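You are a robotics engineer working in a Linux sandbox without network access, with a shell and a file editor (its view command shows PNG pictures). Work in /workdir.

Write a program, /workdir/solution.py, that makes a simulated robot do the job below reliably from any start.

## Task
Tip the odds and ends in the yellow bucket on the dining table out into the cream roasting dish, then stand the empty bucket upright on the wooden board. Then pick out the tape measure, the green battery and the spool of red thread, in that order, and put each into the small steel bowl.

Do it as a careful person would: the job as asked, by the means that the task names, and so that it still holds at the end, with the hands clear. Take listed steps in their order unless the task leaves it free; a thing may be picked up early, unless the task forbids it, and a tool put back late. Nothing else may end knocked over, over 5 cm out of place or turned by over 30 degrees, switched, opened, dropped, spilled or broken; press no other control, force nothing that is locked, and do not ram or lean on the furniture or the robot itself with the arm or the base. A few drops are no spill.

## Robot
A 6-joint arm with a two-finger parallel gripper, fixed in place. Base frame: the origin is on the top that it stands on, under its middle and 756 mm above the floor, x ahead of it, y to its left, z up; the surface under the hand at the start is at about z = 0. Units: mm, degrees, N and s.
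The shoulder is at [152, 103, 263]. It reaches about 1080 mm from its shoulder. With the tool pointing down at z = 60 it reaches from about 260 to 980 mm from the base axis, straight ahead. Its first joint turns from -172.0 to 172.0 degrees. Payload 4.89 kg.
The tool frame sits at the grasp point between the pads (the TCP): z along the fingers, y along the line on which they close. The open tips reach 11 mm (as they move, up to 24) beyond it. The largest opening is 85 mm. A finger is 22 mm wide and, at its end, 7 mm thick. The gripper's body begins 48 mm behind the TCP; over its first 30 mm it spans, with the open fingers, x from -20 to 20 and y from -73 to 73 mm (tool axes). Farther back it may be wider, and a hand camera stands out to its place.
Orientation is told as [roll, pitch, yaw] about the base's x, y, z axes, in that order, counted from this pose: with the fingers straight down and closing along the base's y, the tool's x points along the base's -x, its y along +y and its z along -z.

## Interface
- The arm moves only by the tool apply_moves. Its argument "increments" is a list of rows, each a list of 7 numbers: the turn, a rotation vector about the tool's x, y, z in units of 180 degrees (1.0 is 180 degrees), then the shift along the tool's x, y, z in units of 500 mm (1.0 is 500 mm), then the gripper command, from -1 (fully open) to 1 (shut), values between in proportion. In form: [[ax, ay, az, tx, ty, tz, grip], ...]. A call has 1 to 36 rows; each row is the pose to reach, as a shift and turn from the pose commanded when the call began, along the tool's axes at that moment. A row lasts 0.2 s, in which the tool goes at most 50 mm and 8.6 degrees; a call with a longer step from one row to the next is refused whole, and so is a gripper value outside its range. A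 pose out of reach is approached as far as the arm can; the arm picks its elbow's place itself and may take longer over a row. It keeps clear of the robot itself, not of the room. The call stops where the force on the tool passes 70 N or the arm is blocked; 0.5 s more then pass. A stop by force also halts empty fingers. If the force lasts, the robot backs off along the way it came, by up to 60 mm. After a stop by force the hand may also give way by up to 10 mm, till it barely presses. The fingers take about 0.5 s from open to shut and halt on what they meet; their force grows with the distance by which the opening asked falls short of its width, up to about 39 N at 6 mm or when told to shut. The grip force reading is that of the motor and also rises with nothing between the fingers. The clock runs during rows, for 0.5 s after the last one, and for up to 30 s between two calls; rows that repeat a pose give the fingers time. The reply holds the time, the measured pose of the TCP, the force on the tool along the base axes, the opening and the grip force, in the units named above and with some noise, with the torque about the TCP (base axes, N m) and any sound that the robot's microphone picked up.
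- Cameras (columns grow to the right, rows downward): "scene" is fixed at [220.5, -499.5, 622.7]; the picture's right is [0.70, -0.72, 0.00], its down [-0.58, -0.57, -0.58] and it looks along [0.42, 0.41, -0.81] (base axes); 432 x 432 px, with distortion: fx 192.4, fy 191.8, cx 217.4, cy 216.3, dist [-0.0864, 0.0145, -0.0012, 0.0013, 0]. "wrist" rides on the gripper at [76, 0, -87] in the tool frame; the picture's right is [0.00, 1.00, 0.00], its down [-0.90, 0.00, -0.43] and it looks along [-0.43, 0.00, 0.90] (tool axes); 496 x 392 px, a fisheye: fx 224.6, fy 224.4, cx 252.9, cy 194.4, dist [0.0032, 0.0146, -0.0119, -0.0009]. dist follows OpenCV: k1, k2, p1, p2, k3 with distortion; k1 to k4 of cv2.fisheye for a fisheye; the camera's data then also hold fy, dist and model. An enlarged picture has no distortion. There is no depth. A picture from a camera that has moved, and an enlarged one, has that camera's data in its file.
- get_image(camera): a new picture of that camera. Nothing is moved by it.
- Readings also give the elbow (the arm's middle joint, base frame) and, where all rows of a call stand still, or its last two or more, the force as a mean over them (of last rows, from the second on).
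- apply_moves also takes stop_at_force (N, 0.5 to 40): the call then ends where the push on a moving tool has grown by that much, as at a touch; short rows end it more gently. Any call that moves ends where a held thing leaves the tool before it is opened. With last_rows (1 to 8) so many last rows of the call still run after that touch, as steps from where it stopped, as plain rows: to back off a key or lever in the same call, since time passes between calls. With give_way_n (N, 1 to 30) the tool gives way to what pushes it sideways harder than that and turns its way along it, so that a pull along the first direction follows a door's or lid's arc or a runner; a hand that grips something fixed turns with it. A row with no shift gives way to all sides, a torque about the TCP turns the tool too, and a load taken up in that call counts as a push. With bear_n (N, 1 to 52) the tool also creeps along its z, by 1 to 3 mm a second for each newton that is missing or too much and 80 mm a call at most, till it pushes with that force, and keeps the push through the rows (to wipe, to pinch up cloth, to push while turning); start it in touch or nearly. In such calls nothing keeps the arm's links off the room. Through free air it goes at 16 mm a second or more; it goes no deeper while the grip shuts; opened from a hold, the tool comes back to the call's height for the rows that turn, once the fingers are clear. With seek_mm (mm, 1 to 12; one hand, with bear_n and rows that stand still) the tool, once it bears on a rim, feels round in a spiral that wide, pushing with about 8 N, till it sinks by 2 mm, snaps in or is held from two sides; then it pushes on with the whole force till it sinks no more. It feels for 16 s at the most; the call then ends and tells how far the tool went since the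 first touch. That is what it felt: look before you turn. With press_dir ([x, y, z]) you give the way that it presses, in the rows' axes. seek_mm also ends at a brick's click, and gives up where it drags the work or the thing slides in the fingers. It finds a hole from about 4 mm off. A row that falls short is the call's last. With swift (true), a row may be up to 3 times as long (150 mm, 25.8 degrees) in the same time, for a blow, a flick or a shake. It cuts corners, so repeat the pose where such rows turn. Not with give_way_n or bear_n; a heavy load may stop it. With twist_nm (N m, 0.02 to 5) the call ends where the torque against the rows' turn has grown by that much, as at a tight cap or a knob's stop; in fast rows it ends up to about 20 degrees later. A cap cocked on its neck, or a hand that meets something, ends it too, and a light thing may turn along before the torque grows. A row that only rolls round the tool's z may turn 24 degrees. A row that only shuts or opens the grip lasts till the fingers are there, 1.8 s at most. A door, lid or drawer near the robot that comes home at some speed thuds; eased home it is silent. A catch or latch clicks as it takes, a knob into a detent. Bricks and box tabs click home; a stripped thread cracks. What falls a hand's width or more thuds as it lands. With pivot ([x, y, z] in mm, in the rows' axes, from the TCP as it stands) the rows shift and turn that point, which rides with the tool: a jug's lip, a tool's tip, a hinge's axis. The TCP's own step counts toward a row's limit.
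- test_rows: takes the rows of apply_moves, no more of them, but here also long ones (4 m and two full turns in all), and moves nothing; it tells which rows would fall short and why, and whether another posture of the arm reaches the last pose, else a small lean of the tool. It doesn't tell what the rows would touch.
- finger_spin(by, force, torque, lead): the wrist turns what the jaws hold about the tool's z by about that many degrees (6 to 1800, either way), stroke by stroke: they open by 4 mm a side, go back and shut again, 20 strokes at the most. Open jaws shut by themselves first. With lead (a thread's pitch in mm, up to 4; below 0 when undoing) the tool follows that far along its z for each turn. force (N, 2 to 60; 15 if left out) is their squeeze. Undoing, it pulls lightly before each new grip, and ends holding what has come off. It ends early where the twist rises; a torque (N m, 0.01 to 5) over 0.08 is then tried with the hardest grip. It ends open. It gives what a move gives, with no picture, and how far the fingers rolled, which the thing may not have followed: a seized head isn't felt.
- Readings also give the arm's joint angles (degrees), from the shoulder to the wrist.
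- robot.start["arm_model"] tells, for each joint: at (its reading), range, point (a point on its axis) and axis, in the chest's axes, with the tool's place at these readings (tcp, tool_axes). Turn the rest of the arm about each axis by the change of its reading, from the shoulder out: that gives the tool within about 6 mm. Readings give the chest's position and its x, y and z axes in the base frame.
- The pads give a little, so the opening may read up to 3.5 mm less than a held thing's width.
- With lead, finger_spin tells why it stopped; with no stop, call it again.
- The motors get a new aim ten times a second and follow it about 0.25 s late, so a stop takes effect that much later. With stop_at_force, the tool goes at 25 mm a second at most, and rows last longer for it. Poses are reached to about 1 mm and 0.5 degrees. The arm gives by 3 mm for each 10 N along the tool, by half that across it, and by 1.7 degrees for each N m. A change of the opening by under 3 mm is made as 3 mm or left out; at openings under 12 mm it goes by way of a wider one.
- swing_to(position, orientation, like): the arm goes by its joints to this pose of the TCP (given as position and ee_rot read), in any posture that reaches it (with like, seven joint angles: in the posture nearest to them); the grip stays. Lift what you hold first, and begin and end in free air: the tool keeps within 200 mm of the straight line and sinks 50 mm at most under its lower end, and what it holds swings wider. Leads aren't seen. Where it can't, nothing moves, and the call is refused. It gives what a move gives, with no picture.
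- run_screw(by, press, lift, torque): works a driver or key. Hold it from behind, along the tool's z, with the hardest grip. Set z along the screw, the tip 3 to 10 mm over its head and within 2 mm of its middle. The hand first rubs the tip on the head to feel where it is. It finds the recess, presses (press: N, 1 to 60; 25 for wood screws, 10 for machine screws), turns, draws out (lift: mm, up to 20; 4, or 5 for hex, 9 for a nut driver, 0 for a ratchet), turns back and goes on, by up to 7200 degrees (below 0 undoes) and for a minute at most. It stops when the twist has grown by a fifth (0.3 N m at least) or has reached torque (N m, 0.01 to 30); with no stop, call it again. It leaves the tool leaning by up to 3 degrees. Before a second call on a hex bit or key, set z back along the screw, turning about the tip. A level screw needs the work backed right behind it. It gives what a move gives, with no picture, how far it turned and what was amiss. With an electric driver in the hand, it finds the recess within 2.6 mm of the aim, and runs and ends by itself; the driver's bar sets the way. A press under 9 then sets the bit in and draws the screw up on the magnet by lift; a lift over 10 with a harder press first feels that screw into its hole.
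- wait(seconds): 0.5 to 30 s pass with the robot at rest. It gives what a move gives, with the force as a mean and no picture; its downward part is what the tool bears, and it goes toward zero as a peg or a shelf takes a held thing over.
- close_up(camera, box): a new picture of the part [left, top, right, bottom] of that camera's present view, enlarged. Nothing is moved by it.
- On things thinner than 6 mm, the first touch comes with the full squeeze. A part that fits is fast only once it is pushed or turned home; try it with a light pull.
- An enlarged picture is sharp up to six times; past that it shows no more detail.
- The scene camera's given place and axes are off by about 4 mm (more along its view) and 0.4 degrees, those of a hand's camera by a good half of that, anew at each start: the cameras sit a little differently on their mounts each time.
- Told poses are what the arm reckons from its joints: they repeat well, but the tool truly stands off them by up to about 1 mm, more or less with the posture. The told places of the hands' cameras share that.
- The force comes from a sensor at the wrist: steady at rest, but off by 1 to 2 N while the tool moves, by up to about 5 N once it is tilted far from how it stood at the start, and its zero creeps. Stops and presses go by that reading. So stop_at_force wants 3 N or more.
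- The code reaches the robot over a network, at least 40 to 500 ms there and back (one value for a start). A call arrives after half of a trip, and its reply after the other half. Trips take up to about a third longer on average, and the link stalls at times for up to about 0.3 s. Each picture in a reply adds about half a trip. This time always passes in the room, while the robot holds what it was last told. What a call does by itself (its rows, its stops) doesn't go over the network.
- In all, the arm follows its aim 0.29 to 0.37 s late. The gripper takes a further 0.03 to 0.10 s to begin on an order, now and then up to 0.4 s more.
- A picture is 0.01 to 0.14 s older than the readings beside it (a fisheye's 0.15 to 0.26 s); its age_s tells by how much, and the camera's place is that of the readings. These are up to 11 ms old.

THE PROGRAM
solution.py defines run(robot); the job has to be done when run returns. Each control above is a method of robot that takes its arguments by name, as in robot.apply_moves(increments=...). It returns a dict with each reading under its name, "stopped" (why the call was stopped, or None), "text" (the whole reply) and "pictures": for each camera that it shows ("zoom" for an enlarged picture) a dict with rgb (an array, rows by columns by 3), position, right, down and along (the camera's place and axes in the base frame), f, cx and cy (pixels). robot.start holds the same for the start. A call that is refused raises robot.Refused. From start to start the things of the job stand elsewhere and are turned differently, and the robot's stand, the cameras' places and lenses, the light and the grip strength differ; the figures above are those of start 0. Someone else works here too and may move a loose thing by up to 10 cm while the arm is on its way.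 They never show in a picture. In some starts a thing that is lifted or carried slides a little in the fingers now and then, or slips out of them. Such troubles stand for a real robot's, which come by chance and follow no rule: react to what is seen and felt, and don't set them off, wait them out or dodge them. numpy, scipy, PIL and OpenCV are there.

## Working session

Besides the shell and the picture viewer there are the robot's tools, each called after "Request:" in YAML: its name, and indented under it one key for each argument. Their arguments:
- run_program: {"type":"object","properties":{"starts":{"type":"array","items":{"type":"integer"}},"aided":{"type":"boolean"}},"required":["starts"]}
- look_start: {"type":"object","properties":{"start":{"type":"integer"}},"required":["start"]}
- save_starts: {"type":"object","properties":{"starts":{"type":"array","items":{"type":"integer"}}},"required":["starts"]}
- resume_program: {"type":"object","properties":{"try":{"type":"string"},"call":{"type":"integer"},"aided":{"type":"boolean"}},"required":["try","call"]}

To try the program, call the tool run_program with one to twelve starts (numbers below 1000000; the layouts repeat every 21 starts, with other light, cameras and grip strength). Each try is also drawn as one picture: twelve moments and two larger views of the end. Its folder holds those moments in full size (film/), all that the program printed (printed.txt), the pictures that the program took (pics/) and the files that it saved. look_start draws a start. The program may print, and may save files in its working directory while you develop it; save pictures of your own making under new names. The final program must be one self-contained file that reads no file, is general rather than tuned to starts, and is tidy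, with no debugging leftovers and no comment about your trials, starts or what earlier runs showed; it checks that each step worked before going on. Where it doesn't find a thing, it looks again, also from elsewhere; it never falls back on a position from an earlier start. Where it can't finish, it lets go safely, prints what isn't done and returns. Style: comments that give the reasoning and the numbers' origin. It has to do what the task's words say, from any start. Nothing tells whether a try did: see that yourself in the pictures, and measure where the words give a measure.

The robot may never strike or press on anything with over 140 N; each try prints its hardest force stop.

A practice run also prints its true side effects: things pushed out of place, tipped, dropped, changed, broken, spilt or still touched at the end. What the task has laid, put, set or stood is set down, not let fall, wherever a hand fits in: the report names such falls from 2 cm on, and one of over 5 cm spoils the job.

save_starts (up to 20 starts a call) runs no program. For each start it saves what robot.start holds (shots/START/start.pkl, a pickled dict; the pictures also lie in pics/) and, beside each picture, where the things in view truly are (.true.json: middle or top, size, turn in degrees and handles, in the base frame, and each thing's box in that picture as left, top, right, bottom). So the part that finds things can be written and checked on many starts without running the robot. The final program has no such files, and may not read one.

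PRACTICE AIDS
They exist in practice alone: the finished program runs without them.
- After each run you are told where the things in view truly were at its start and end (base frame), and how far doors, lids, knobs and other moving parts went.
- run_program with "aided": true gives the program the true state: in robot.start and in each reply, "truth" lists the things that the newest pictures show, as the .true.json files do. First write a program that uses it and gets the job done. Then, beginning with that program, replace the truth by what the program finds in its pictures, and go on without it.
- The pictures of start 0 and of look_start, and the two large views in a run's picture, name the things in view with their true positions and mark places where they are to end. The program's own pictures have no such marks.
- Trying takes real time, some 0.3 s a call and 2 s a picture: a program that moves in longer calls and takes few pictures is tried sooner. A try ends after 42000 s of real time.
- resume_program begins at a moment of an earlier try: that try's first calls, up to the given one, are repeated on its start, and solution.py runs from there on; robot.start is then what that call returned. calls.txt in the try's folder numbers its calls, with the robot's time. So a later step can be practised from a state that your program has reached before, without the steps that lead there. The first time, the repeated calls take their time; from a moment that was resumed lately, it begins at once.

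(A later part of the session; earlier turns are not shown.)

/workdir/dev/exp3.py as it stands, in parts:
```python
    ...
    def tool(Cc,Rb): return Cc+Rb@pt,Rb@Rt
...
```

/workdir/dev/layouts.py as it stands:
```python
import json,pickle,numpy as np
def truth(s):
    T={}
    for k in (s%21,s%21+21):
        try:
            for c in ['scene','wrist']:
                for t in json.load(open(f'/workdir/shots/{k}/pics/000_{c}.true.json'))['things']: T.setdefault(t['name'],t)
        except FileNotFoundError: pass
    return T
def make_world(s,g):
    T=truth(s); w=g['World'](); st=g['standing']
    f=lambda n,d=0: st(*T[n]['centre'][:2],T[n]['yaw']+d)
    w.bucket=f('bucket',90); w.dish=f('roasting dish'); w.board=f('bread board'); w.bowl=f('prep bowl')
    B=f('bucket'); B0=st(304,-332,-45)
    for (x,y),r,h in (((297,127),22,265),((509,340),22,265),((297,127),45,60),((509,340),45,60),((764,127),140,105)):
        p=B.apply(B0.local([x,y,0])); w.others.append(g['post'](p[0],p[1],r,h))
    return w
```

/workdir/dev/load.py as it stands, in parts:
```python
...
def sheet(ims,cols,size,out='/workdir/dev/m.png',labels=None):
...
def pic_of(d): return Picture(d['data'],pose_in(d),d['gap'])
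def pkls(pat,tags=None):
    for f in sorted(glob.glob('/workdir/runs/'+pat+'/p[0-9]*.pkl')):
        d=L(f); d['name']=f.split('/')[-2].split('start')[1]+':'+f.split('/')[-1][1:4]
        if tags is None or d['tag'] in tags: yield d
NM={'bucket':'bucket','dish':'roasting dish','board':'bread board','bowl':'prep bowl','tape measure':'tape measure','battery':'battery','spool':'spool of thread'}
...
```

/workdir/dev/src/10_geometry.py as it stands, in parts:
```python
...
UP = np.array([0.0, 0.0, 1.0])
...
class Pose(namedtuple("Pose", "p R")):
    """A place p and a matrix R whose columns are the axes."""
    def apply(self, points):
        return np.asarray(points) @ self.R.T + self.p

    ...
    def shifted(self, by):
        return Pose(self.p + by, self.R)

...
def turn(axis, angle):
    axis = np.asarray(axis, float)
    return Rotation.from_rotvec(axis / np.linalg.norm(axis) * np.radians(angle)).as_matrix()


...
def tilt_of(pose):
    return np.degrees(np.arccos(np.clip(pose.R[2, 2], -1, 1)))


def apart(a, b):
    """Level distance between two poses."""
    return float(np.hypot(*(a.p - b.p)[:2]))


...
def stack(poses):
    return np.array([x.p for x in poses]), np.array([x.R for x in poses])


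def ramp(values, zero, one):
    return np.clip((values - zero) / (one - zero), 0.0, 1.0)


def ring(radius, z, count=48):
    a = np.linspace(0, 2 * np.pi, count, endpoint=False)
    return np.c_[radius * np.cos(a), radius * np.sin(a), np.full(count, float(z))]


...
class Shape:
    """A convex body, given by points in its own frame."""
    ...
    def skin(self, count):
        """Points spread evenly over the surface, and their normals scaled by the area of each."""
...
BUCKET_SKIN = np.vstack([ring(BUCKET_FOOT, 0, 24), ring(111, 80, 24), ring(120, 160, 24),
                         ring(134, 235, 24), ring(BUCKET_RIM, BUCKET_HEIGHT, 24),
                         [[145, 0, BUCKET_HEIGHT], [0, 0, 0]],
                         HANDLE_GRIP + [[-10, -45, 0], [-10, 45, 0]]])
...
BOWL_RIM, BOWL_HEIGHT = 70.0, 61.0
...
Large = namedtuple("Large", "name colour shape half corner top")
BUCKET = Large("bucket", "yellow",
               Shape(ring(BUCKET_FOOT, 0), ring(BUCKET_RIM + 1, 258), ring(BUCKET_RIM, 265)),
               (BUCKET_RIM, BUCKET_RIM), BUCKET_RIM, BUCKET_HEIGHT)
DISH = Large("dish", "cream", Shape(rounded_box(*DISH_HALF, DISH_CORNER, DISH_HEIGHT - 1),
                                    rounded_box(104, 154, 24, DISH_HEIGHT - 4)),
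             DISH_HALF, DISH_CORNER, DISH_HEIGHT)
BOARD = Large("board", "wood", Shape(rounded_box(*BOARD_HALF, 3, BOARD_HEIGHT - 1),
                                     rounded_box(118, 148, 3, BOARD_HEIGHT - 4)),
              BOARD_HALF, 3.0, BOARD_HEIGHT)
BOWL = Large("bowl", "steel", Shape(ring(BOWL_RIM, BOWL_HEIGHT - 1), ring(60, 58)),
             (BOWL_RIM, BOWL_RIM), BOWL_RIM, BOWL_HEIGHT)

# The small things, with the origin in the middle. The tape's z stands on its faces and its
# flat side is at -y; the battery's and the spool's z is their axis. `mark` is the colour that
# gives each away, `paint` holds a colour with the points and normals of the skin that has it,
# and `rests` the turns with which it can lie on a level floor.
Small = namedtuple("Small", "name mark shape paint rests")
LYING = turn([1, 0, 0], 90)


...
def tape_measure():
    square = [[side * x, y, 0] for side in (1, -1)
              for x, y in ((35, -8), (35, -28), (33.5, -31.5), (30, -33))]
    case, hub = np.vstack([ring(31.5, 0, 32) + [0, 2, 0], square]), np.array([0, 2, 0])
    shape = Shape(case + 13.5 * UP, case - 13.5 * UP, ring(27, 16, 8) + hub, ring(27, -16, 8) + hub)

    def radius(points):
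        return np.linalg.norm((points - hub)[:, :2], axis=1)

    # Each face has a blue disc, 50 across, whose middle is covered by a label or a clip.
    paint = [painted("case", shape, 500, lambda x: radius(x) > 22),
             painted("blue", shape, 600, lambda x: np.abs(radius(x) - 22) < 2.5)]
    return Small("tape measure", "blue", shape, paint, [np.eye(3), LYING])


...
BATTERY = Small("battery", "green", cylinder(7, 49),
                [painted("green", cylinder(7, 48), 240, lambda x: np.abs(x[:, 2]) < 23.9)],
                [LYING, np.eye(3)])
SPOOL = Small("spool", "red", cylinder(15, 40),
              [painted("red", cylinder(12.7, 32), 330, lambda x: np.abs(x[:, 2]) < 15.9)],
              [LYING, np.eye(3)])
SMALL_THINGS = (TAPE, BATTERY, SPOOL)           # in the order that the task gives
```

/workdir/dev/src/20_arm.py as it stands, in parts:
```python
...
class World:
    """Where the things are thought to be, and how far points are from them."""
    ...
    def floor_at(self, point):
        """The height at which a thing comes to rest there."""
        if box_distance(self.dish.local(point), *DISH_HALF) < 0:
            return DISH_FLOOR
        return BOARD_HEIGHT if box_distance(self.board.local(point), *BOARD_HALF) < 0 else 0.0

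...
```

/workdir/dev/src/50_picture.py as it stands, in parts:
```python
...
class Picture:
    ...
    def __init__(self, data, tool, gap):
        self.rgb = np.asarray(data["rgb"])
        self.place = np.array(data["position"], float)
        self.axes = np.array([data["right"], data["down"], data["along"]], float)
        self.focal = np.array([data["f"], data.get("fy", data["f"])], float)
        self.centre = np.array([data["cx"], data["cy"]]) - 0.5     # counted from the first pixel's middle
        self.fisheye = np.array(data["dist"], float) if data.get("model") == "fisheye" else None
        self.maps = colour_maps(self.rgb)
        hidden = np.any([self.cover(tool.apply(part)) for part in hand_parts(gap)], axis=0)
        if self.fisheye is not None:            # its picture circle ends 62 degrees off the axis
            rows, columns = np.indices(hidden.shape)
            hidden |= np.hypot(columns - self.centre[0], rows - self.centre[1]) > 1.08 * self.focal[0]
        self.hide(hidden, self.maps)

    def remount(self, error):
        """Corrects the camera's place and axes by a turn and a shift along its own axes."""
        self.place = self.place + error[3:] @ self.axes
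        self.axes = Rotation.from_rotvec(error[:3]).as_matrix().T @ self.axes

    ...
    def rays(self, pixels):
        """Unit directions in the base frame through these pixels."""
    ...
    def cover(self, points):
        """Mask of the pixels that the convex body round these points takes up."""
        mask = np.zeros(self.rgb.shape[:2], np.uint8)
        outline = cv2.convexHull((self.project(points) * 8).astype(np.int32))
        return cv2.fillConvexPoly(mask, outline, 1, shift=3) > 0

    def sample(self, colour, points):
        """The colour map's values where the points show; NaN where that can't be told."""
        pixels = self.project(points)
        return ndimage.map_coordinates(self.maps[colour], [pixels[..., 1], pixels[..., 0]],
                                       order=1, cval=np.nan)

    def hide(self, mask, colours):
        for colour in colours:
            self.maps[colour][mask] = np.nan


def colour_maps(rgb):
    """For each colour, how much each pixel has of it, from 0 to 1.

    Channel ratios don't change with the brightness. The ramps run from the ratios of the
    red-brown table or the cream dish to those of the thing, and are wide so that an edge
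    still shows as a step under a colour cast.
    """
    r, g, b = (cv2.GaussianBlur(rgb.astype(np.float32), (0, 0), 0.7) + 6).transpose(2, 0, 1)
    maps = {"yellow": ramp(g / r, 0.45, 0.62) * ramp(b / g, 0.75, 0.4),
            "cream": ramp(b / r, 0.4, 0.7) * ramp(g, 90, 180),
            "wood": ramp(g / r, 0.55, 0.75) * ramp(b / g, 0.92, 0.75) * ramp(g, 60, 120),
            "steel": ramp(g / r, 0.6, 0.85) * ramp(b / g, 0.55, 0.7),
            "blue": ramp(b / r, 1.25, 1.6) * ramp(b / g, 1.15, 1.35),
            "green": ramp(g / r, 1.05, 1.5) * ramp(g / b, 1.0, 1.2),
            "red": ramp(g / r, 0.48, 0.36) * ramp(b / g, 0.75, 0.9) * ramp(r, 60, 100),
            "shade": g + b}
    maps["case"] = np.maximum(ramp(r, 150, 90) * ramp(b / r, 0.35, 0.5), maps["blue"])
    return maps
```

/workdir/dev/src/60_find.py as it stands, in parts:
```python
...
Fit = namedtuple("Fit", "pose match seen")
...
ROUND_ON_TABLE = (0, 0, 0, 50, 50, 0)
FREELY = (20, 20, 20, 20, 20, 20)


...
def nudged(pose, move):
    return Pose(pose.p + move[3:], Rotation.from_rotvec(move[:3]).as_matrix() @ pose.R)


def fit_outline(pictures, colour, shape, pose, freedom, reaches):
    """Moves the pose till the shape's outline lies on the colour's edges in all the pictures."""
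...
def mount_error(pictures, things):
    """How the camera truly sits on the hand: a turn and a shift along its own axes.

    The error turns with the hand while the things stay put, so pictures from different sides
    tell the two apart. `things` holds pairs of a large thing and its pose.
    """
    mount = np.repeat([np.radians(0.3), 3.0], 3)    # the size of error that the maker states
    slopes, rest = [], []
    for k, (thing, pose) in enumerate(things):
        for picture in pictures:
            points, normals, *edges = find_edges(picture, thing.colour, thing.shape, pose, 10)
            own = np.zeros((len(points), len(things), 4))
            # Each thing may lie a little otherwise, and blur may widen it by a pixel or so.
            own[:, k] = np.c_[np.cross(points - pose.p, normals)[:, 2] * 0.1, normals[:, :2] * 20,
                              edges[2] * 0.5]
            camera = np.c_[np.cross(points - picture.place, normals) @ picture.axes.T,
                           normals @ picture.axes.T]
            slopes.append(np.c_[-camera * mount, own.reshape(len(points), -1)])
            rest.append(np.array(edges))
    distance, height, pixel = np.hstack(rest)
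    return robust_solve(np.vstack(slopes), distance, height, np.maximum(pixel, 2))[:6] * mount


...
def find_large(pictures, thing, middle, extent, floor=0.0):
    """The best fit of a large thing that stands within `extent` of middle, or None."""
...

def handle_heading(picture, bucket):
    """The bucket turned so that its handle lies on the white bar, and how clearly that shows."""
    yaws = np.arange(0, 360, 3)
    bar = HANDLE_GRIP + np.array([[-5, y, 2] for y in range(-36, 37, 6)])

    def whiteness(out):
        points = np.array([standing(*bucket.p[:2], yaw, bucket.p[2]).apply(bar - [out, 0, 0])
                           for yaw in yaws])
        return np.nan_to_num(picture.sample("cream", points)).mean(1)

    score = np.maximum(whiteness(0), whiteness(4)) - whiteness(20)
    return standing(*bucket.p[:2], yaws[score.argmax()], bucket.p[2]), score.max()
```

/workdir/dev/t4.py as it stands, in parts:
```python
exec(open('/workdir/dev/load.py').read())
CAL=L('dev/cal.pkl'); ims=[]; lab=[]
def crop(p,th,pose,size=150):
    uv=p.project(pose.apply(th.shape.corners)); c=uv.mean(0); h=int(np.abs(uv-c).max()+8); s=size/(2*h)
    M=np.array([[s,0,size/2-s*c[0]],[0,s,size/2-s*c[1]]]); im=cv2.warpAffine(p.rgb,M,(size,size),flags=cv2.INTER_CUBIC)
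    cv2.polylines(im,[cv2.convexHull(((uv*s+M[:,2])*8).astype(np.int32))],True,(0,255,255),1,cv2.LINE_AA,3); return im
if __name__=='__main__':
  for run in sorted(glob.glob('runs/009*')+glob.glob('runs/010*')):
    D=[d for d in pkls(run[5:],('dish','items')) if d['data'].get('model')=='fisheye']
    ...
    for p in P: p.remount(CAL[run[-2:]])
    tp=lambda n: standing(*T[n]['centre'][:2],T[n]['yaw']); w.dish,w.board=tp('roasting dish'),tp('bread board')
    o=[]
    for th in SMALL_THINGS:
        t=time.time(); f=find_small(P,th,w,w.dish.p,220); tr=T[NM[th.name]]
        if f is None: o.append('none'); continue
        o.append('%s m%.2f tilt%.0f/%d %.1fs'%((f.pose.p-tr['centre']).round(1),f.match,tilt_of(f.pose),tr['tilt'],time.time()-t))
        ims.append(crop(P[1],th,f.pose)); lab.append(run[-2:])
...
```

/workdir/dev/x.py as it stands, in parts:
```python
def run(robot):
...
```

View /workdir/dev/m.png

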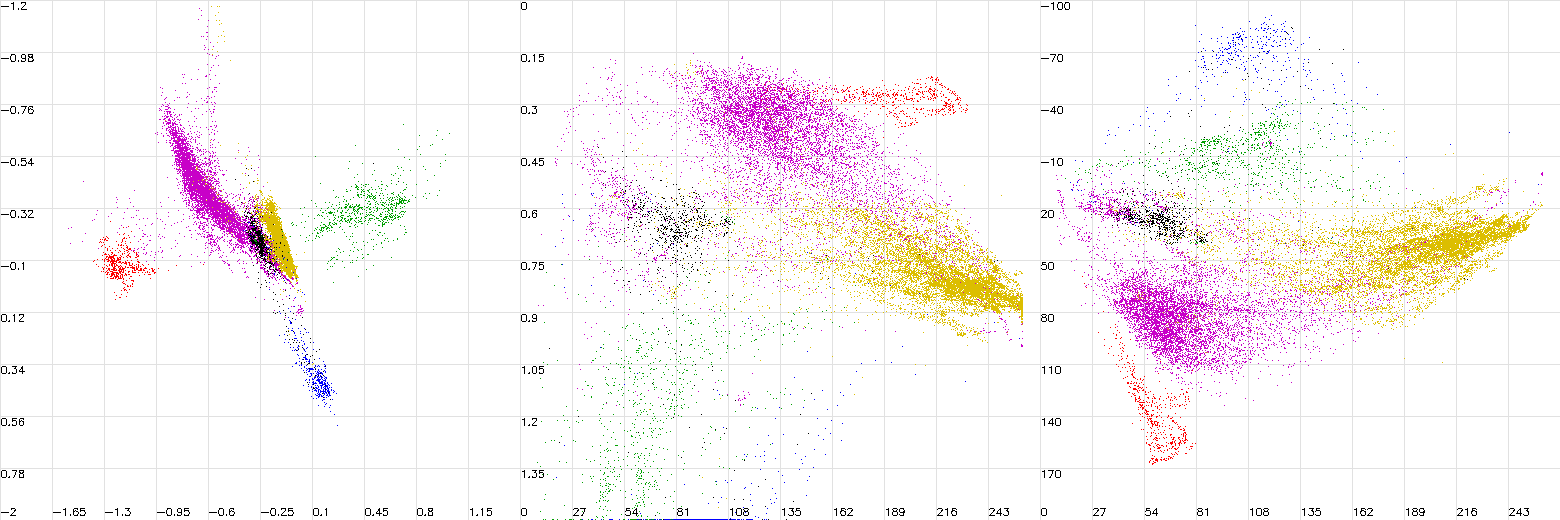

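```bash
cd /workdir; python3 - <<'E'
f='dev/src/50_picture.py'; s=open(f).read()
i=s.index('            "blue": ramp')
s=s[:i]+'''            "blue": ramp(b / g, 1.0, 1.15) * ramp(b / r, 0.85, 1.0),
            "green": ramp(g / r, 0.98, 1.12) * ramp(g / b, 0.95, 1.05) * ramp(g, 25, 40),
            "red": ramp(b * r / g ** 2, 1.45, 2.0) * ramp(g / r, 0.62, 0.5) * ramp(r, 40, 70),
            "shade": g + b}
    dark = ramp(g, 105, 75) * ramp(r - b, 60, 40) * (1 - maps["green"]) * (1 - maps["red"])
    maps["case"] = np.maximum(dark, maps["blue"])
    # Where one small thing shows, another may lie behind it.
    shows = {colour: maps[colour] > 0.5 for colour in ("case", "green", "red")}
    for colour, mask in shows.items():
        maps[colour][np.any(list(shows.values()), axis=0) & ~mask] = np.nan
    return maps


'''
s=s.replace('''        self.rgb = np.asarray(data["rgb"])
''','''        self.rgb, self.tool = np.asarray(data["rgb"]), tool
''')
s=s.replace('''a turn and a shift along its own axes."""
        self.place = self.place + error[3:] @ self.axes
        self.axes = Rotation.from_rotvec(error[:3]).as_matrix().T @ self.axes''','''a turn and a shift along the tool's axes."""
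        self.place = self.place + self.tool.R @ error[3:]
        self.axes = Rotation.from_rotvec(self.tool.R @ error[:3]).apply(self.axes)''')
open(f,'w').write(s)
f='dev/src/60_find.py'; s=open(f).read()
s=s.replace("a turn and a shift along its own axes.","a turn and a shift along the tool's axes.")
s=s.replace('''normals) @ picture.axes.T,
                           normals @ picture.axes.T]''','''normals) @ picture.tool.R,
                           normals @ picture.tool.R]''')
s=s.replace("FREELY = (20, 20, 20, 20, 20, 20)\n","")
open(f,'w').write(s)
f='dev/src/10_geometry.py'; s=open(f).read()
s=s.replace('''# and `rests` the turns with which it can lie on a level floor.
Small = namedtuple("Small", "name mark shape paint rests")
LYING = turn([1, 0, 0], 90)
''','''# and `flange` the height and radius of the discs that hide some of that skin.
Small = namedtuple("Small", "name mark shape paint flange")
RESTS = (np.eye(3), turn([1, 0, 0], 90))        # each can rest on a face, or with its y upwards
''').replace("paint, [np.eye(3), LYING])","paint, None)").replace(''' < 23.9)],
                [LYING, np.eye(3)])''',''' < 23.9)], None)''').replace(''' < 15.9)],
              [LYING, np.eye(3)])''',''' < 15.9)], (16, 15))''')
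open(f,'w').write(s)
import pickle,numpy as np
c,s_=np.cos(np.radians(25.56)),np.sin(np.radians(25.56)); A=np.array([[0,1,0],[-c,0,-s_],[-s_,0,c]])
C=pickle.load(open('dev/cal.pkl','rb')); pickle.dump({k:np.r_[v[:3]@A,v[3:]@A] for k,v in C.items()},open('dev/cal2.pkl','wb'))
E
cat > dev/src/65_small.py <<'E'
def likeness(pictures, thing, p, R):
    """How well the thing's paint lies on its colours, for each of the poses (p, R).

    Gives three solid angles: that which lands on the right colour less that which lands on
    others (greatest where the thing just fills its patch), that which can be told, and all.
    """
    sums = np.zeros((3, len(p)))
    for colour, points, normals in thing.paint:
        places = p[:, None] + points @ R.transpose(0, 2, 1)
        for picture in pictures:
            view = (picture.place - p)[:, None] @ R - points
            angle = np.sum(normals * view, -1).clip(0) / np.sum(view * view, -1) ** 1.5
            if thing.flange:
                share = (np.copysign(thing.flange[0], view[..., 2]) - points[:, 2]) / view[..., 2]
                passing = points[:, :2] + share[..., None] * view[..., :2]
                angle *= np.linalg.norm(passing, axis=-1) > thing.flange[1]
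            values = np.full(angle.shape, np.nan)
            values[angle > 0] = picture.sample(colour, places[angle > 0])
            sums += np.nansum([angle * (2 * values - 1), angle * ~np.isnan(values), angle], axis=2)
    return sums


def settle(pictures, thing, pose, spread, floor):
    """Seeks the best pose near this one by drawing poses and closing in on the best of them.

    `spread` is the first draw's, in degrees about and mm along the base's axes. No part of
    the thing may be more than 2 mm (the error of the camera's place) below the floor.
    """
    draws = np.random.default_rng(0)
    middle, scatter = np.zeros(6), np.diag(np.array(spread) * np.repeat([np.pi / 180, 1], 3))
    for _ in range(12):
        moves = middle + draws.standard_normal((80, 6)) @ scatter
        R = Rotation.from_rotvec(moves[:, :3]).as_matrix() @ pose.R
        lowest = pose.p[2] + moves[:, 5] + (R[:, 2] @ thing.shape.corners.T).min(1)
        moves[:, 5] += np.maximum(floor - 2 - lowest, 0)
        best = moves[np.argsort(-likeness(pictures, thing, pose.p + moves[:, 3:], R)[0])[:14]]
        # The scatter is taken about the old middle, so that it stays wide while that still moves.
        spans, ways = np.linalg.eigh((best - middle).T @ (best - middle) / len(best))
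        middle, scatter = best.mean(0), (ways * np.sqrt(spans.clip(0))).T
    return nudged(pose, middle)


def marked_spots(pictures, thing, middle, extent, height=25.0):
    """Places within `extent` of middle where the thing's own colour shows, the clearest first.

    `height` is where that colour is taken to be: a lying thing has it some 25 mm up.
    """
    spots = []
    for picture in pictures:
        marked = (np.nan_to_num(picture.maps[thing.mark]) > 0.5).astype(np.uint8)
        _, _, stats, centres = cv2.connectedComponentsWithStats(marked)
        for pixels, ray in zip(stats[1:, cv2.CC_STAT_AREA], picture.rays(centres[1:])):
            length = (height - picture.place[2]) / min(ray[2], -0.1)
            spot, area = picture.place + length * ray, pixels * (length / picture.focal[0]) ** 2
            if np.hypot(*(spot - middle)[:2]) < extent and 40 < area < 5000:
                spots.append(spot)
    # Sightings from several views outvote a single one.
    spots.sort(key=lambda s: -sum(np.nansum(p.sample(thing.mark, s + ring(9, 0, 8))) for p in pictures))
    return [s for k, s in enumerate(spots) if all(np.linalg.norm(s - t) > 25 for t in spots[:k])]


def judge(pictures, thing, pose):
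    gain, told, whole = likeness(pictures, thing, *stack([pose]))[:, 0] + 1e-9
    return Fit(pose, 0.5 + 0.5 * gain / told, told / whole)


def fit_small(pictures, thing, spot, floor):
    """The thing's pose near spot: flat on the floor, unless a free pose is clearly better."""
    def gains(poses):
        return likeness(pictures, thing, *stack(poses))[0]

    offsets = np.array([[x, y, 0] for x in (-12, 0, 12) for y in (-12, 0, 12)])
    flat = []
    for rest in RESTS:
        height = floor - (thing.shape.corners @ rest[2]).min()
        seeds = [Pose(np.r_[spot[:2], height] + by, turn(UP, yaw) @ rest)
                 for yaw in range(0, 360, 30) for by in offsets]
        flat.append(settle(pictures, thing, seeds[gains(seeds).argmax()], (0, 0, 15, 6, 6, 1), floor))
    # One view doesn't tell height or tilt. Of several, the free pose must gain a tenth more.
    free = [settle(pictures, thing, pose, (20, 20, 20, 6, 6, 10), floor)
            for pose in (flat if len(pictures) > 1 else [])]
    scores = gains(flat + free) * np.r_[1, 1, [0.9] * len(free)]
    return judge(pictures, thing, (flat + free)[scores.argmax()])


def find_small(pictures, thing, world, middle, extent):
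    """The pose of a small thing within `extent` of middle, or None."""
    fits = [fit_small(pictures, thing, spot, world.floor_at(spot))
            for spot in marked_spots(pictures, thing, middle, extent)[:3]]
    return max((f for f in fits if f.match > 0.7 and f.seen > 0.3),
               key=lambda f: (2 * f.match - 1) * f.seen, default=None)


E
python3 - <<'E'
s=open('/workdir/dev/t4.py').read()
s=s.replace("dev/cal.pkl","dev/cal2.pkl")
s=s.replace("        t=time.time(); f=","""        if 'z' in sys.argv:
            P=[pic_of(d) for d in pkls(run[5:],('zoom '+NM[th.name],))]
            for p in P: p.remount(CAL[run[-2:]])
        t=time.time(); f=""").replace("tilt%.0f/%d %.1fs","s%.2f tilt%.0f %.1fs").replace("tilt_of(f.pose),tr['tilt'],","f.seen,tilt_of(f.pose),")
open('/workdir/dev/t4.py','w').write(s)
E
python3 dev/t4.py; python3 dev/t4.py z
```

```text
t0 | [-0.9 -0.6 -1.2] m0.95 s1.00 tilt0 1.1s | [ 0.4 -2.6  1. ] m0.94 s0.82 tilt90 0.3s | [-0.7  0.1 -0. ] m0.89 s1.00 tilt90 0.4s
24 | [ 0.2  0.3 -0.4] m0.81 s1.00 tilt0 0.6s | [-0.7 -0.7 -0.6] m0.94 s1.00 tilt90 0.2s | [ 0.9 -0.8 -2. ] m0.89 s0.98 tilt90 0.4s
26 | [-1.3  2.3  0.8] m0.96 s1.00 tilt0 1.0s | [-1.1  0.5 -0.3] m0.95 s0.97 tilt90 0.2s | [-0.4  0.9 -1.3] m0.93 s0.97 tilt90 0.4s
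28 | [-0.5  0.6  0.3] m0.99 s1.00 tilt0 1.0s | [0.1 0.8 0.3] m0.93 s0.99 tilt90 0.3s | [0.9 1.3 0.8] m0.88 s0.93 tilt90 0.4s
29 | [-1.7 -1.7  2.2] m0.98 s1.00 tilt0 1.1s | [-3.3 -1.   5.7] m0.90 s1.00 tilt90 0.3s | [-0.9 -2.3 13.9] m0.88 s0.85 tilt70 0.8s
30 | [ 0.6  0.6 -1.9] m0.94 s1.00 tilt0 1.1s | [-0.2 -0.9 -0. ] m0.93 s0.97 tilt90 0.3s | [ 0.1  1.9 -0.9] m0.93 s0.89 tilt90 0.4s
31 | [-1.  -1.2 -0.1] m0.96 s0.99 tilt0 1.1s | [-0.   0.3  0.6] m0.95 s0.92 tilt90 0.3s | [-1.8  2.2  3. ] m0.77 s1.00 tilt11 0.4s
32 | [-1.5 -0.2 -1.7] m0.91 s1.00 tilt0 1.2s | [-1.4 -0.6 -1.7] m0.92 s1.00 tilt90 0.3s | [-2.   0.7 -1.7] m0.86 s0.99 tilt90 0.4s
t0 | [-1.  -1.2  1.2] m0.98 s1.00 tilt0 0.8s | [ 0.2 -1.1  0.7] m0.93 s0.79 tilt90 0.2s | [-0.7  0.2 -0.1] m0.97 s1.00 tilt90 0.3s
24 | [0.7 0.4 0.2] m0.90 s1.00 tilt0 0.4s | [-0.4 -0.2 -0.7] m0.93 s0.99 tilt90 0.2s | [ 0.3 -0.6 -0.2] m0.98 s0.99 tilt90 0.3s
26 | [-1.9  1.4  1.6] m0.97 s1.00 tilt0 0.8s | [ 0.3 -0.1  1.7] m0.98 s0.98 tilt90 0.2s | [-0.5  1.   0.1] m0.99 s0.94 tilt90 0.3s
28 | [-0.4 -0.7  1.2] m0.99 s1.00 tilt0 0.8s | [ 0.7  1.1 -0.3] m0.97 s0.98 tilt90 0.2s | [0.8 0.8 0.3] m0.99 s0.96 tilt90 0.3s
29 | [-0.8 -2.8  0.9] m0.97 s1.00 tilt0 0.8s | [-3.7 -0.2  6.6] m0.93 s0.98 tilt90 0.2s | [-4.7  0.6  2.1] m0.92 s0.85 tilt90 0.3s
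30 | [0.  1.1 0.6] m0.96 s1.00 tilt0 0.8s | [-0.1 -0.4  0.2] m0.95 s0.92 tilt90 0.2s | [ 0.6  0.9 -0.8] m0.98 s0.98 tilt90 0.3s
31 | [-1.4 -1.6  0.8] m0.98 s0.99 tilt0 0.8s | [-0.  -0.1  1.9] m0.97 s0.88 tilt90 0.2s | [0.7 0.4 0.7] m0.85 s1.00 tilt0 0.3s
32 | [-1.  -0.6  0.5] m0.93 s1.00 tilt0 0.8s | [-0.4 -0.3 -0.1] m0.96 s0.97 tilt90 0.2s | [-0.7  0.2 -0.1] m0.95 s1.00 tilt90 0.3s
```

View /workdir/dev/m.png

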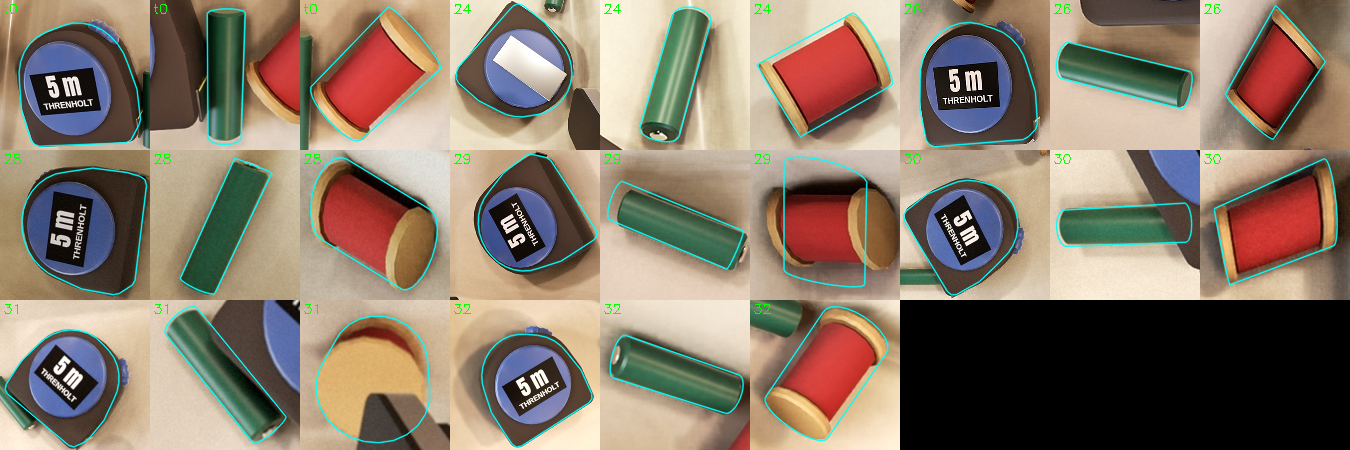

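```bash
cd /workdir; python3 - <<'E'
f='dev/src/65_small.py'; s=open(f).read()
s=s.replace("may be more than 2 mm (the error of the camera's place) below the floor.","may be more than 5 mm (the error of the camera's place) below the floor.").replace("floor - 2 - lowest","floor - 5 - lowest")
a=s.index('    offsets = np.array'); b=s.index('def find_small')
s=s[:a]+'''    offsets = np.array([[x, y, z] for x in (-12, 0, 12) for y in (-12, 0, 12) for z in (0, 12)])
    flat = []
    # The spool is nearly as thick as it is long, so each half of the turns gets its own try.
    for rest, yaws in ((RESTS[0], range(0, 360, 30)), (RESTS[1], (0, 30, 60, 180, 210, 240)),
                       (RESTS[1], (90, 120, 150, 270, 300, 330))):
        height = floor - (thing.shape.corners @ rest[2]).min()
        seeds = [Pose(np.r_[spot[:2], height] + by, turn(UP, yaw) @ rest)
                 for yaw in yaws for by in offsets]
        flat.append(settle(pictures, thing, seeds[gains(seeds).argmax()], (0, 0, 15, 6, 6, 5), floor))
    free = [settle(pictures, thing, pose, (20, 20, 20, 6, 6, 10), floor) for pose in flat]
    pose = (flat + free)[np.argmax(np.r_[gains(flat), 0.9 * gains(free)])]
    fit = judge(pictures, thing, pose)
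    # Nothing here is under 14 mm thick, so a thing that seems half that high is on the floor.
    height = pose.apply(thing.shape.corners)[:, 2].min() - floor
    return fit._replace(pose=pose.shifted(-UP * height * (height < 7)))


'''+s[b:]
open(f,'w').write(s)
E
cat > dev/t5.py <<'E'
exec(open('/workdir/dev/t4.py').read().split("if __name__")[0])
np.set_printoptions(precision=1,suppress=True,linewidth=170)
TH=[BUCKET,DISH,BOARD,BOWL]; E=[]
for run in sorted(glob.glob('runs/009*')+glob.glob('runs/010*')):
    D=[d for d in pkls(run[5:],('dish','items')) if d['data'].get('model')=='fisheye']
    if not D or run[-2:] in('22','23'): continue
    S=[pic_of(d) for d in pkls(run[5:],('survey',))]
    b=find_large(S,BUCKET,np.array([550,-200,0]),500)
    for p in S: p.hide(p.cover(b.pose.apply(BUCKET_SKIN)),('cream','wood','steel'))
    F=[(th,find_large(S,th,np.array([600,-200,0]),500)) for th in TH]; F=[(t,f.pose) for t,f in F if f and f.match>.55]
    e1=mount_error(S,F)
    P=[pic_of(d) for d in D]; T=D[-1]['truth']; w=World()
    for p in S+P: p.remount(e1)
    dish=dict((t.name,p) for t,p in F)['dish']
    e2=np.zeros(6)
    if '2' in sys.argv:
      for it in range(2):
        e=mount_error(S+P,[(DISH,dish)]+[(t,p) for t,p in F if t in(BOARD,BOWL)]); e2+=e
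        for p in S+P: p.remount(e)
    w.dish=fit_outline(P,'cream',DISH.shape,dish,ON_TABLE,(15,8,5)).pose; w.board=dict((t.name,p) for t,p in F)['board']
    k=np.repeat([57.3,1],3); o=[(e1+e2)*k,CAL[run[-2:]]*k,w.dish.p[:2]-T['roasting dish']['centre'][:2]]
    for th in SMALL_THINGS:
        Z=[pic_of(d) for d in pkls(run[5:],('zoom '+NM[th.name],))]
        for p in Z: p.remount(e1); p.remount(e2)
        f=find_small(Z,th,w,w.dish.p,220); tr=T[NM[th.name]]
        o.append('%s m%.2f t%.0f'%((f.pose.p-tr['centre']).round(1),f.match,tilt_of(f.pose))); E.append(f.pose.p-tr['centre'])
        ims.append(crop(Z[1],th,f.pose)); lab.append(run[-2:])
    print(run[-2:],*o,sep='|')
E=np.array(E); print(np.hypot(*E[:,:2].T).mean(),np.hypot(*E[:,:2].T).max())
sheet(ims,9,150,labels=lab)
E
python3 dev/t5.py; python3 dev/t5.py 2
```

```text
t0|[ 0.1  0.   0.1 -1.2  1.1  3.3]|[ 0.1 -0.1 -0.  -0.  -0.2  4.2]|[ 1.2 -0.3]|[-0.1 -2.2  0. ] m0.98 t0|[ 2.3 -1.8  0. ] m0.93 t90|[1.  0.6 0. ] m0.98 t90
24|[ 0.1 -0.3 -0.2  0.3 -2.  -1.8]|[ 0.1 -0.3 -0.3  1.  -2.2 -1.7]|[ 0.4 -0.2]|[ 1.5 -0.5  0. ] m0.89 t0|[ 0.8 -0.3  0. ] m0.93 t90|[ 0.8 -0.4  0. ] m0.98 t90
26|[ 0.1 -0.2  0.1 -0.9  1.5  2.1]|[ 0.2 -0.3  0.   0.4  2.5  2.7]|[-0.9 -0. ]|[-1.6  0.7  0. ] m0.97 t0|[ 0.1 -0.7  0. ] m0.99 t90|[-0.9  0.1  0. ] m0.99 t90
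28|[ 0.1 -0.2  0.3 -0.3  2.7 -0.2]|[ 0.2 -0.2  0.1 -1.7  3.  -1.9]|[-1.3  1.6]|[-1.7  1.1  0. ] m0.98 t0|[-0.4  1.6  0. ] m0.98 t90|[0.5 1.7 0. ] m0.99 t90
29|[0.1 0.1 0.3 0.2 2.4 0.2]|[ 0.2  0.  -0.1 -0.4  4.7 -0.2]|[-3.8  0.6]|[-3.  -1.7  0. ] m0.97 t0|[-2.6 -0.1  0. ] m0.97 t90|[-1.8 -2.6  0. ] m0.98 t90
30|[ 0.3  0.2  0.1  1.7  1.1 -0.9]|[ 0.3  0.2  0.   1.6  1.1 -0.9]|[ 0.7 -0.2]|[0.2 1.3 0. ] m0.96 t0|[-0.  -0.7  0. ] m0.95 t90|[1. 1. 0.] m0.98 t90Traceback (most recent call last):
  File "/workdir/dev/t5.py", line 11, in <module>
    e1=mount_error(S,F)
  File "/workdir/dev/src/60_find.py", line 78, in mount_error
    slopes.append(np.c_[-camera * mount, own.reshape(len(points), -1)])
                                         ~~~~~~~~~~~^^^^^^^^^^^^^^^^^
ValueError: cannot reshape array of size 0 into shape (0,newaxis)
Traceback (most recent call last):
  File "/workdir/dev/t5.py", line 18, in <module>
    e=mount_error(S+P,[(DISH,dish)]+[(t,p) for t,p in F if t in(BOARD,BOWL)]); e2+=e
  File "/workdir/dev/src/60_find.py", line 78, in mount_error
    slopes.append(np.c_[-camera * mount, own.reshape(len(points), -1)])
                                         ~~~~~~~~~~~^^^^^^^^^^^^^^^^^
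ValueError: cannot reshape array of size 0 into shape (0,newaxis)
```

```bash
cd /workdir; sed -i 's/own.reshape(len(points), -1)/own.reshape(-1, 4 * len(things))/' dev/src/60_find.py; python3 dev/t5.py | tail -3; python3 dev/t5.py 2
```

```text
31|[-0.1  0.1  0.1  0.2  1.9 -0.3]|[-0.1  0.   0.3 -0.1 -1.1 -0.1]|[0.9 2.2]|[0.8 1.8 0. ] m0.98 t0|[1.5 3.  0. ] m0.97 t90|[2.  3.4 0. ] m0.87 t0
32|[ 0.   0.1  0.  -1.1  0.   0.3]|[ 0.  -0.1 -0.1 -0.4 -0.7  0. ]|[-1.  -0.7]|[-0.2 -0.1  0. ] m0.93 t0|[-1.5 -0.4  0. ] m0.97 t90|[-0.4  0.1  0. ] m0.95 t90
1.761531215998481 3.89507251021497
t0|[ 0.1 -0.  -0.1 -0.3  2.1  3.8]|[ 0.1 -0.1 -0.  -0.  -0.2  4.2]|[1.9 0.9]|[1.2 0.6 1.5] m0.98 t3|[ 3.3 -0.6  0. ] m0.93 t90|[1.5 1.5 0. ] m0.98 t90
24|[-0.  -0.2 -0.1 -0.  -3.2 -2.2]|[ 0.1 -0.3 -0.3  1.  -2.2 -1.7]|[ 0.7 -1.1]|[ 2.6 -1.   0. ] m0.90 t0|[ 1.3 -0.9  0. ] m0.93 t90|[ 1.3 -1.3  0. ] m0.98 t90
26|[ 0.1 -0.2  0.1  0.   1.1  3.4]|[ 0.2 -0.3  0.   0.4  2.5  2.7]|[-1.4  0.4]|[-2.3  1.2  0. ] m0.97 t0|[-0.7 -0.2  0. ] m0.99 t90|[-1.7  0.7  0. ] m0.99 t90
28|[ 0.1 -0.2 -0.  -1.   4.2 -1.9]|[ 0.2 -0.2  0.1 -1.7  3.  -1.9]|[0.6 1.7]|[0.  1.2 0. ] m0.98 t0|[2.3 2.  0. ] m0.98 t90|[0.9 2.8 0. ] m0.98 t90
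29|[ 0.2  0.  -0.   1.2  4.7  0.4]|[ 0.2  0.  -0.1 -0.4  4.7 -0.2]|[-1.7 -0.2]|[-2.  -1.1  0. ] m0.98 t0|[-1.3  0.3  0. ] m0.97 t90|[-1.6 -0.7  0. ] m0.99 t90
30|[ 0.3  0.2  0.1  1.9  1.4 -1.5]|[ 0.3  0.2  0.   1.6  1.1 -0.9]|[ 0.6 -0.1]|[0.3 1.8 0. ] m0.96 t0|[ 0.2 -0.4  0. ] m0.95 t90|[1.1 1.6 0. ] m0.98 t90
31|[-0.1  0.   0.3  1.9  0.2 -0.2]|[-0.1  0.   0.3 -0.1 -1.1 -0.1]|[-1.   1.9]|[-1.6  0.9  0. ] m0.98 t0|[-0.   2.3  0. ] m0.97 t90|[-0.8  2.1  0. ] m0.86 t0
32|[ 0.   0.   0.  -0.5 -0.2 -0.5]|[ 0.  -0.1 -0.1 -0.4 -0.7  0. ]|[-1.5 -0.9]|[-0.8 -0.4  0. ] m0.93 t0|[-1.   0.2  0. ] m0.96 t90|[-0.3  0.5  0. ] m0.95 t90
1.8338819291681592 3.389063115722995
```

```bash
cd /workdir; cat > dev/t2.py <<'E'
exec(open('/workdir/dev/load.py').read())
ims=[];lab=[]
for r in('010_start22','010_start24','010_start31'):
    D=list(pkls(r,('survey',)))
    ims+=[d['data']['rgb'] for d in D]; lab+=[d['name'] for d in D]
sheet(ims,4,400,labels=lab)
E
python3 dev/t2.py
```

```text
(no output)
```

View /workdir/dev/m.png

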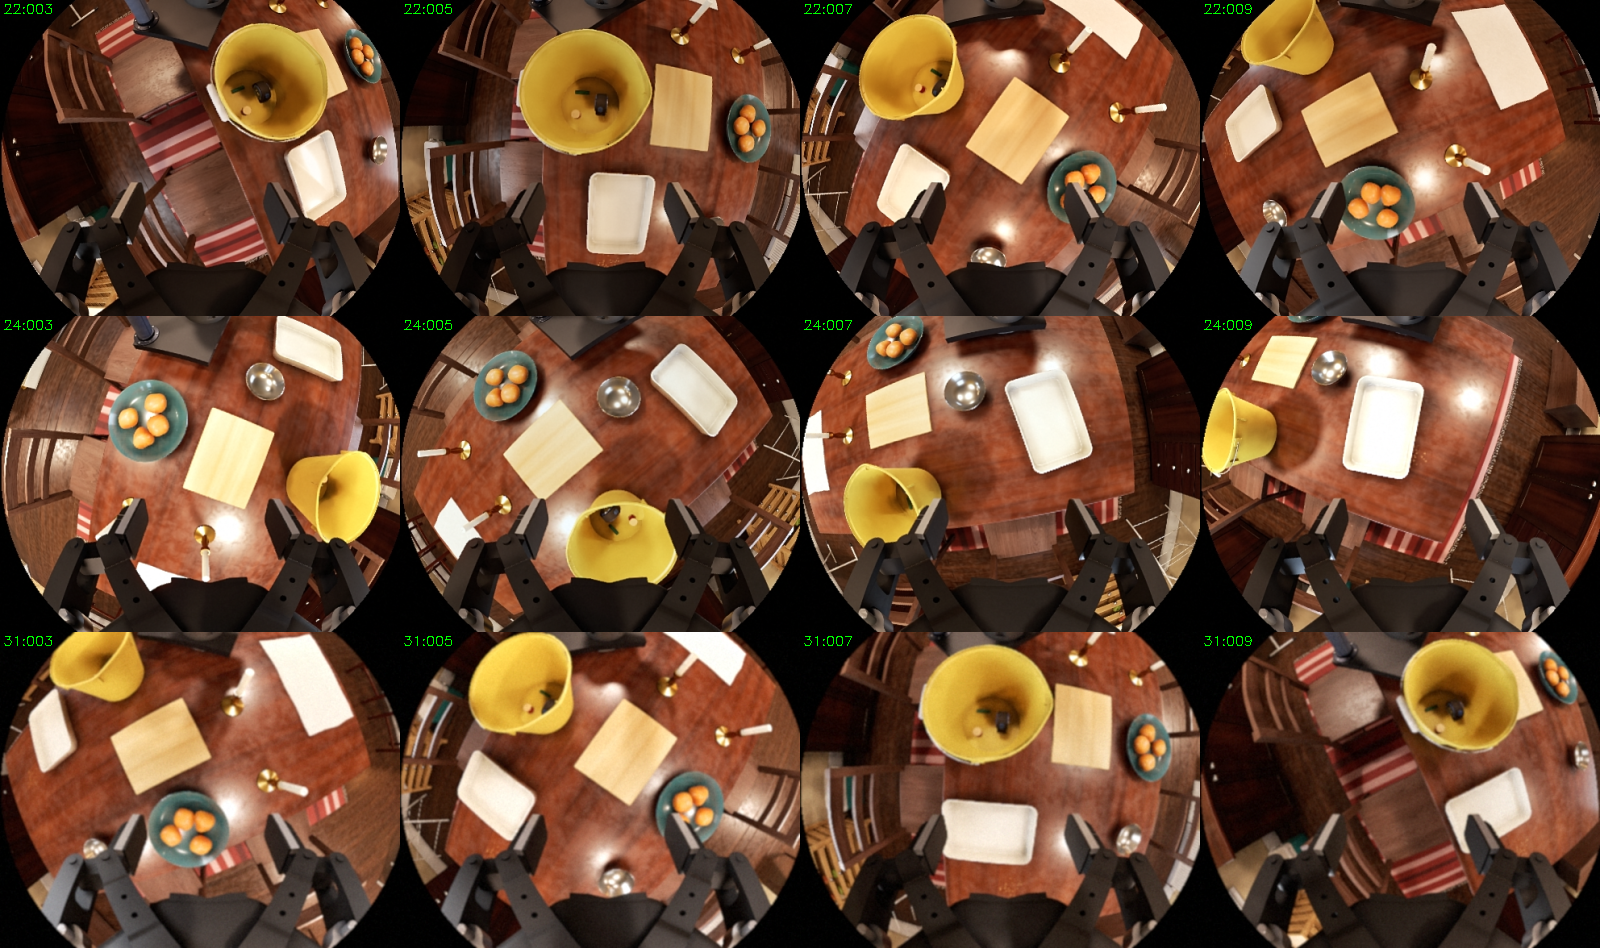

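```bash
cd /workdir; python3 - <<'E'
f='dev/src/10_geometry.py'; s=open(f).read()
s=s.replace('''             (BOWL_RIM, BOWL_RIM), BOWL_RIM, BOWL_HEIGHT)
''','''             (BOWL_RIM, BOWL_RIM), BOWL_RIM, BOWL_HEIGHT)
FRUIT_BOWL = Large("fruit bowl", "green", Shape(ring(140, 61), ring(125, 50)), (140, 140), 140, 62)
''')
open(f,'w').write(s)
f='dev/src/60_find.py'; s=open(f).read()
s=s.replace('''def handle_heading(''','''def find_candles(pictures, middle, extent):
    """Where thin white rods stand, from 150 to 245 mm up: the candles on their sticks."""
    x, y = np.meshgrid(*[np.arange(-extent, extent, 7.0) + m for m in middle[:2]])
    rods = np.stack([np.dstack([x, y, np.full(x.shape, z)]) for z in np.linspace(150, 245, 5)])
    white, contrast = [], []
    for picture in pictures:
        aside = np.cross(UP, rods[0] - picture.place)
        aside *= 22 / np.maximum(np.linalg.norm(aside, axis=-1, keepdims=True), 1e-6)
        left, on, right = (picture.sample("cream", rods + k * aside).mean(0) for k in (-1, 0, 1))
        white.append(on)
        contrast.append(on - (left + right) / 2)
    views = np.sum(~np.isnan(contrast), axis=0)
    score = np.nansum(contrast, axis=0) / (views + 0.5) * (views > 1)
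    score *= np.nan_to_num(white, nan=1.0).min(0) > 0.3
    peaks = (score == ndimage.maximum_filter(score, 15)) & (score > 0.35)
    return list(zip(x[peaks], y[peaks]))


def handle_heading(''')
open(f,'w').write(s)
E
cat > dev/t2.py <<'E'
exec(open('/workdir/dev/load.py').read())
import layouts
for run in sorted(glob.glob('runs/009*')+glob.glob('runs/010*')):
    S=[pic_of(d) for d in pkls(run[5:],('survey',))]; w=layouts.make_world(int(run.split('start')[1]),globals())
    t=time.time(); C=find_candles(S,np.array([550,-200,0]),700); t=time.time()-t
    f=find_large(S,FRUIT_BOWL,np.array([550,-200,0]),500)
    print(run[-2:],[[round(min(np.hypot(c[0]-o.pose.p[0],c[1]-o.pose.p[1]) for o in w.others[:2]))] for c in C],f and (round(f.match,2),round(f.seen,2),round(apart(f.pose,w.others[4].pose))),'%.1fs'%t)
E
python3 dev/t2.py
```

```text
t0 [[23], [248], [10], [6]] (np.float64(0.64), 0.4, 4) 0.3s
22 [[7], [8], [2], [6], [13]] (np.float64(0.75), 0.33, 1) 0.2s
23 [[9], [16], [8], [10], [1], [6], [8], [13], [14]] None 0.2s
24 [[335]] (np.float64(0.88), 0.46, 5) 0.2s
25 [[16], [10], [6], [8], [13], [14], [20], [21]] (np.float64(0.8), 0.4, 8) 0.2s
26 [[8], [5], [9], [13], [6], [2], [8], [6], [13]] (np.float64(0.77), 0.25, 1) 0.2s
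27 [[5], [17], [15], [11], [8], [8], [1], [10], [6], [15], [13]] (np.float64(0.81), 0.38, 6) 0.2s
28 [[8], [5], [9], [13], [6], [2], [15], [6]] None 0.2s
29 [[5], [261], [15], [8], [1], [6], [13]] (np.float64(0.83), 0.4, 2) 0.2s
30 [[308], [2], [9], [248], [8]] (np.float64(0.83), 0.41, 5) 0.2s
31 [[9], [258], [15], [8], [1], [6], [13]] (np.float64(0.81), 0.45, 3) 0.2s
32 [[16], [15], [8], [10], [1], [6], [13]] (np.float64(0.76), 0.33, 1) 0.2s
34 [[2], [247], [10]] (np.float64(0.78), 0.38, 4) 0.2s
```

```bash
cd /workdir; python3 - <<'E'
f='dev/src/10_geometry.py'; s=open(f).read()
s=s.replace('"fruit bowl", "green"','"fruit bowl", "teal"'); open(f,'w').write(s)
f='dev/src/50_picture.py'; s=open(f).read()
s=s.replace('''            "blue": ramp''','''            "teal": ramp(g / r, 0.7, 0.95) * ramp(r, 170, 120),
            "blue": ramp'''); open(f,'w').write(s)
f='dev/src/60_find.py'; s=open(f).read()
s=s.replace("on - (left + right) / 2","on - np.maximum(left, right)")
s=s.replace('''    score *= np.nan_to_num(white, nan=1.0).min(0) > 0.3
''','''    score = ndimage.gaussian_filter(score * (np.nan_to_num(white, nan=1.0).min(0) > 0.3), 1.0)
''').replace("(score > 0.35)","(score > 0.15)").replace("list(zip(x[peaks], y[peaks]))","list(zip(x[peaks], y[peaks], score[peaks]))")
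open(f,'w').write(s)
E
sed -i 's/for o in w.others\[:2\]))\] for c in C/for o in w.others[:2])),float(round(c[2],2))] for c in C/; s/700); t=/800); t=/' dev/t2.py; python3 dev/t2.py
```

```text
t0 [[239, 0.17], [11, 0.67]] (np.float64(0.9), 0.77, 0) 0.3s
22 [[2, 0.37], [12, 0.49]] (np.float64(0.91), 0.74, 1) 0.2s
23 [[1, 0.52], [5, 0.67]] (np.float64(0.88), 0.79, 4) 0.2s
24 [[334, 0.18]] (np.float64(0.95), 0.75, 5) 0.2s
25 [[7, 0.34], [12, 0.7]] (np.float64(0.87), 0.77, 6) 0.2s
26 [[1, 0.63], [5, 0.69]] (np.float64(0.89), 0.77, 1) 0.3s
27 [[11, 0.31], [10, 0.7]] (np.float64(0.93), 0.78, 6) 0.3s
28 [[1, 0.58], [4, 0.69]] (np.float64(0.91), 0.77, 5) 0.2s
29 [[8, 0.33], [253, 0.19], [11, 0.64]] (np.float64(0.9), 0.77, 3) 0.3s
30 [[1, 0.58], [234, 0.19], [6, 0.67]] (np.float64(0.92), 0.77, 4) 0.3s
31 [[1, 0.27], [247, 0.18], [5, 0.69]] (np.float64(0.84), 0.77, 3) 0.3s
32 [[1, 0.46], [11, 0.67]] (np.float64(0.87), 0.77, 1) 0.2s
34 [[1, 0.63], [234, 0.2], [5, 0.67]] (np.float64(0.93), 0.78, 5) 0.2s
```

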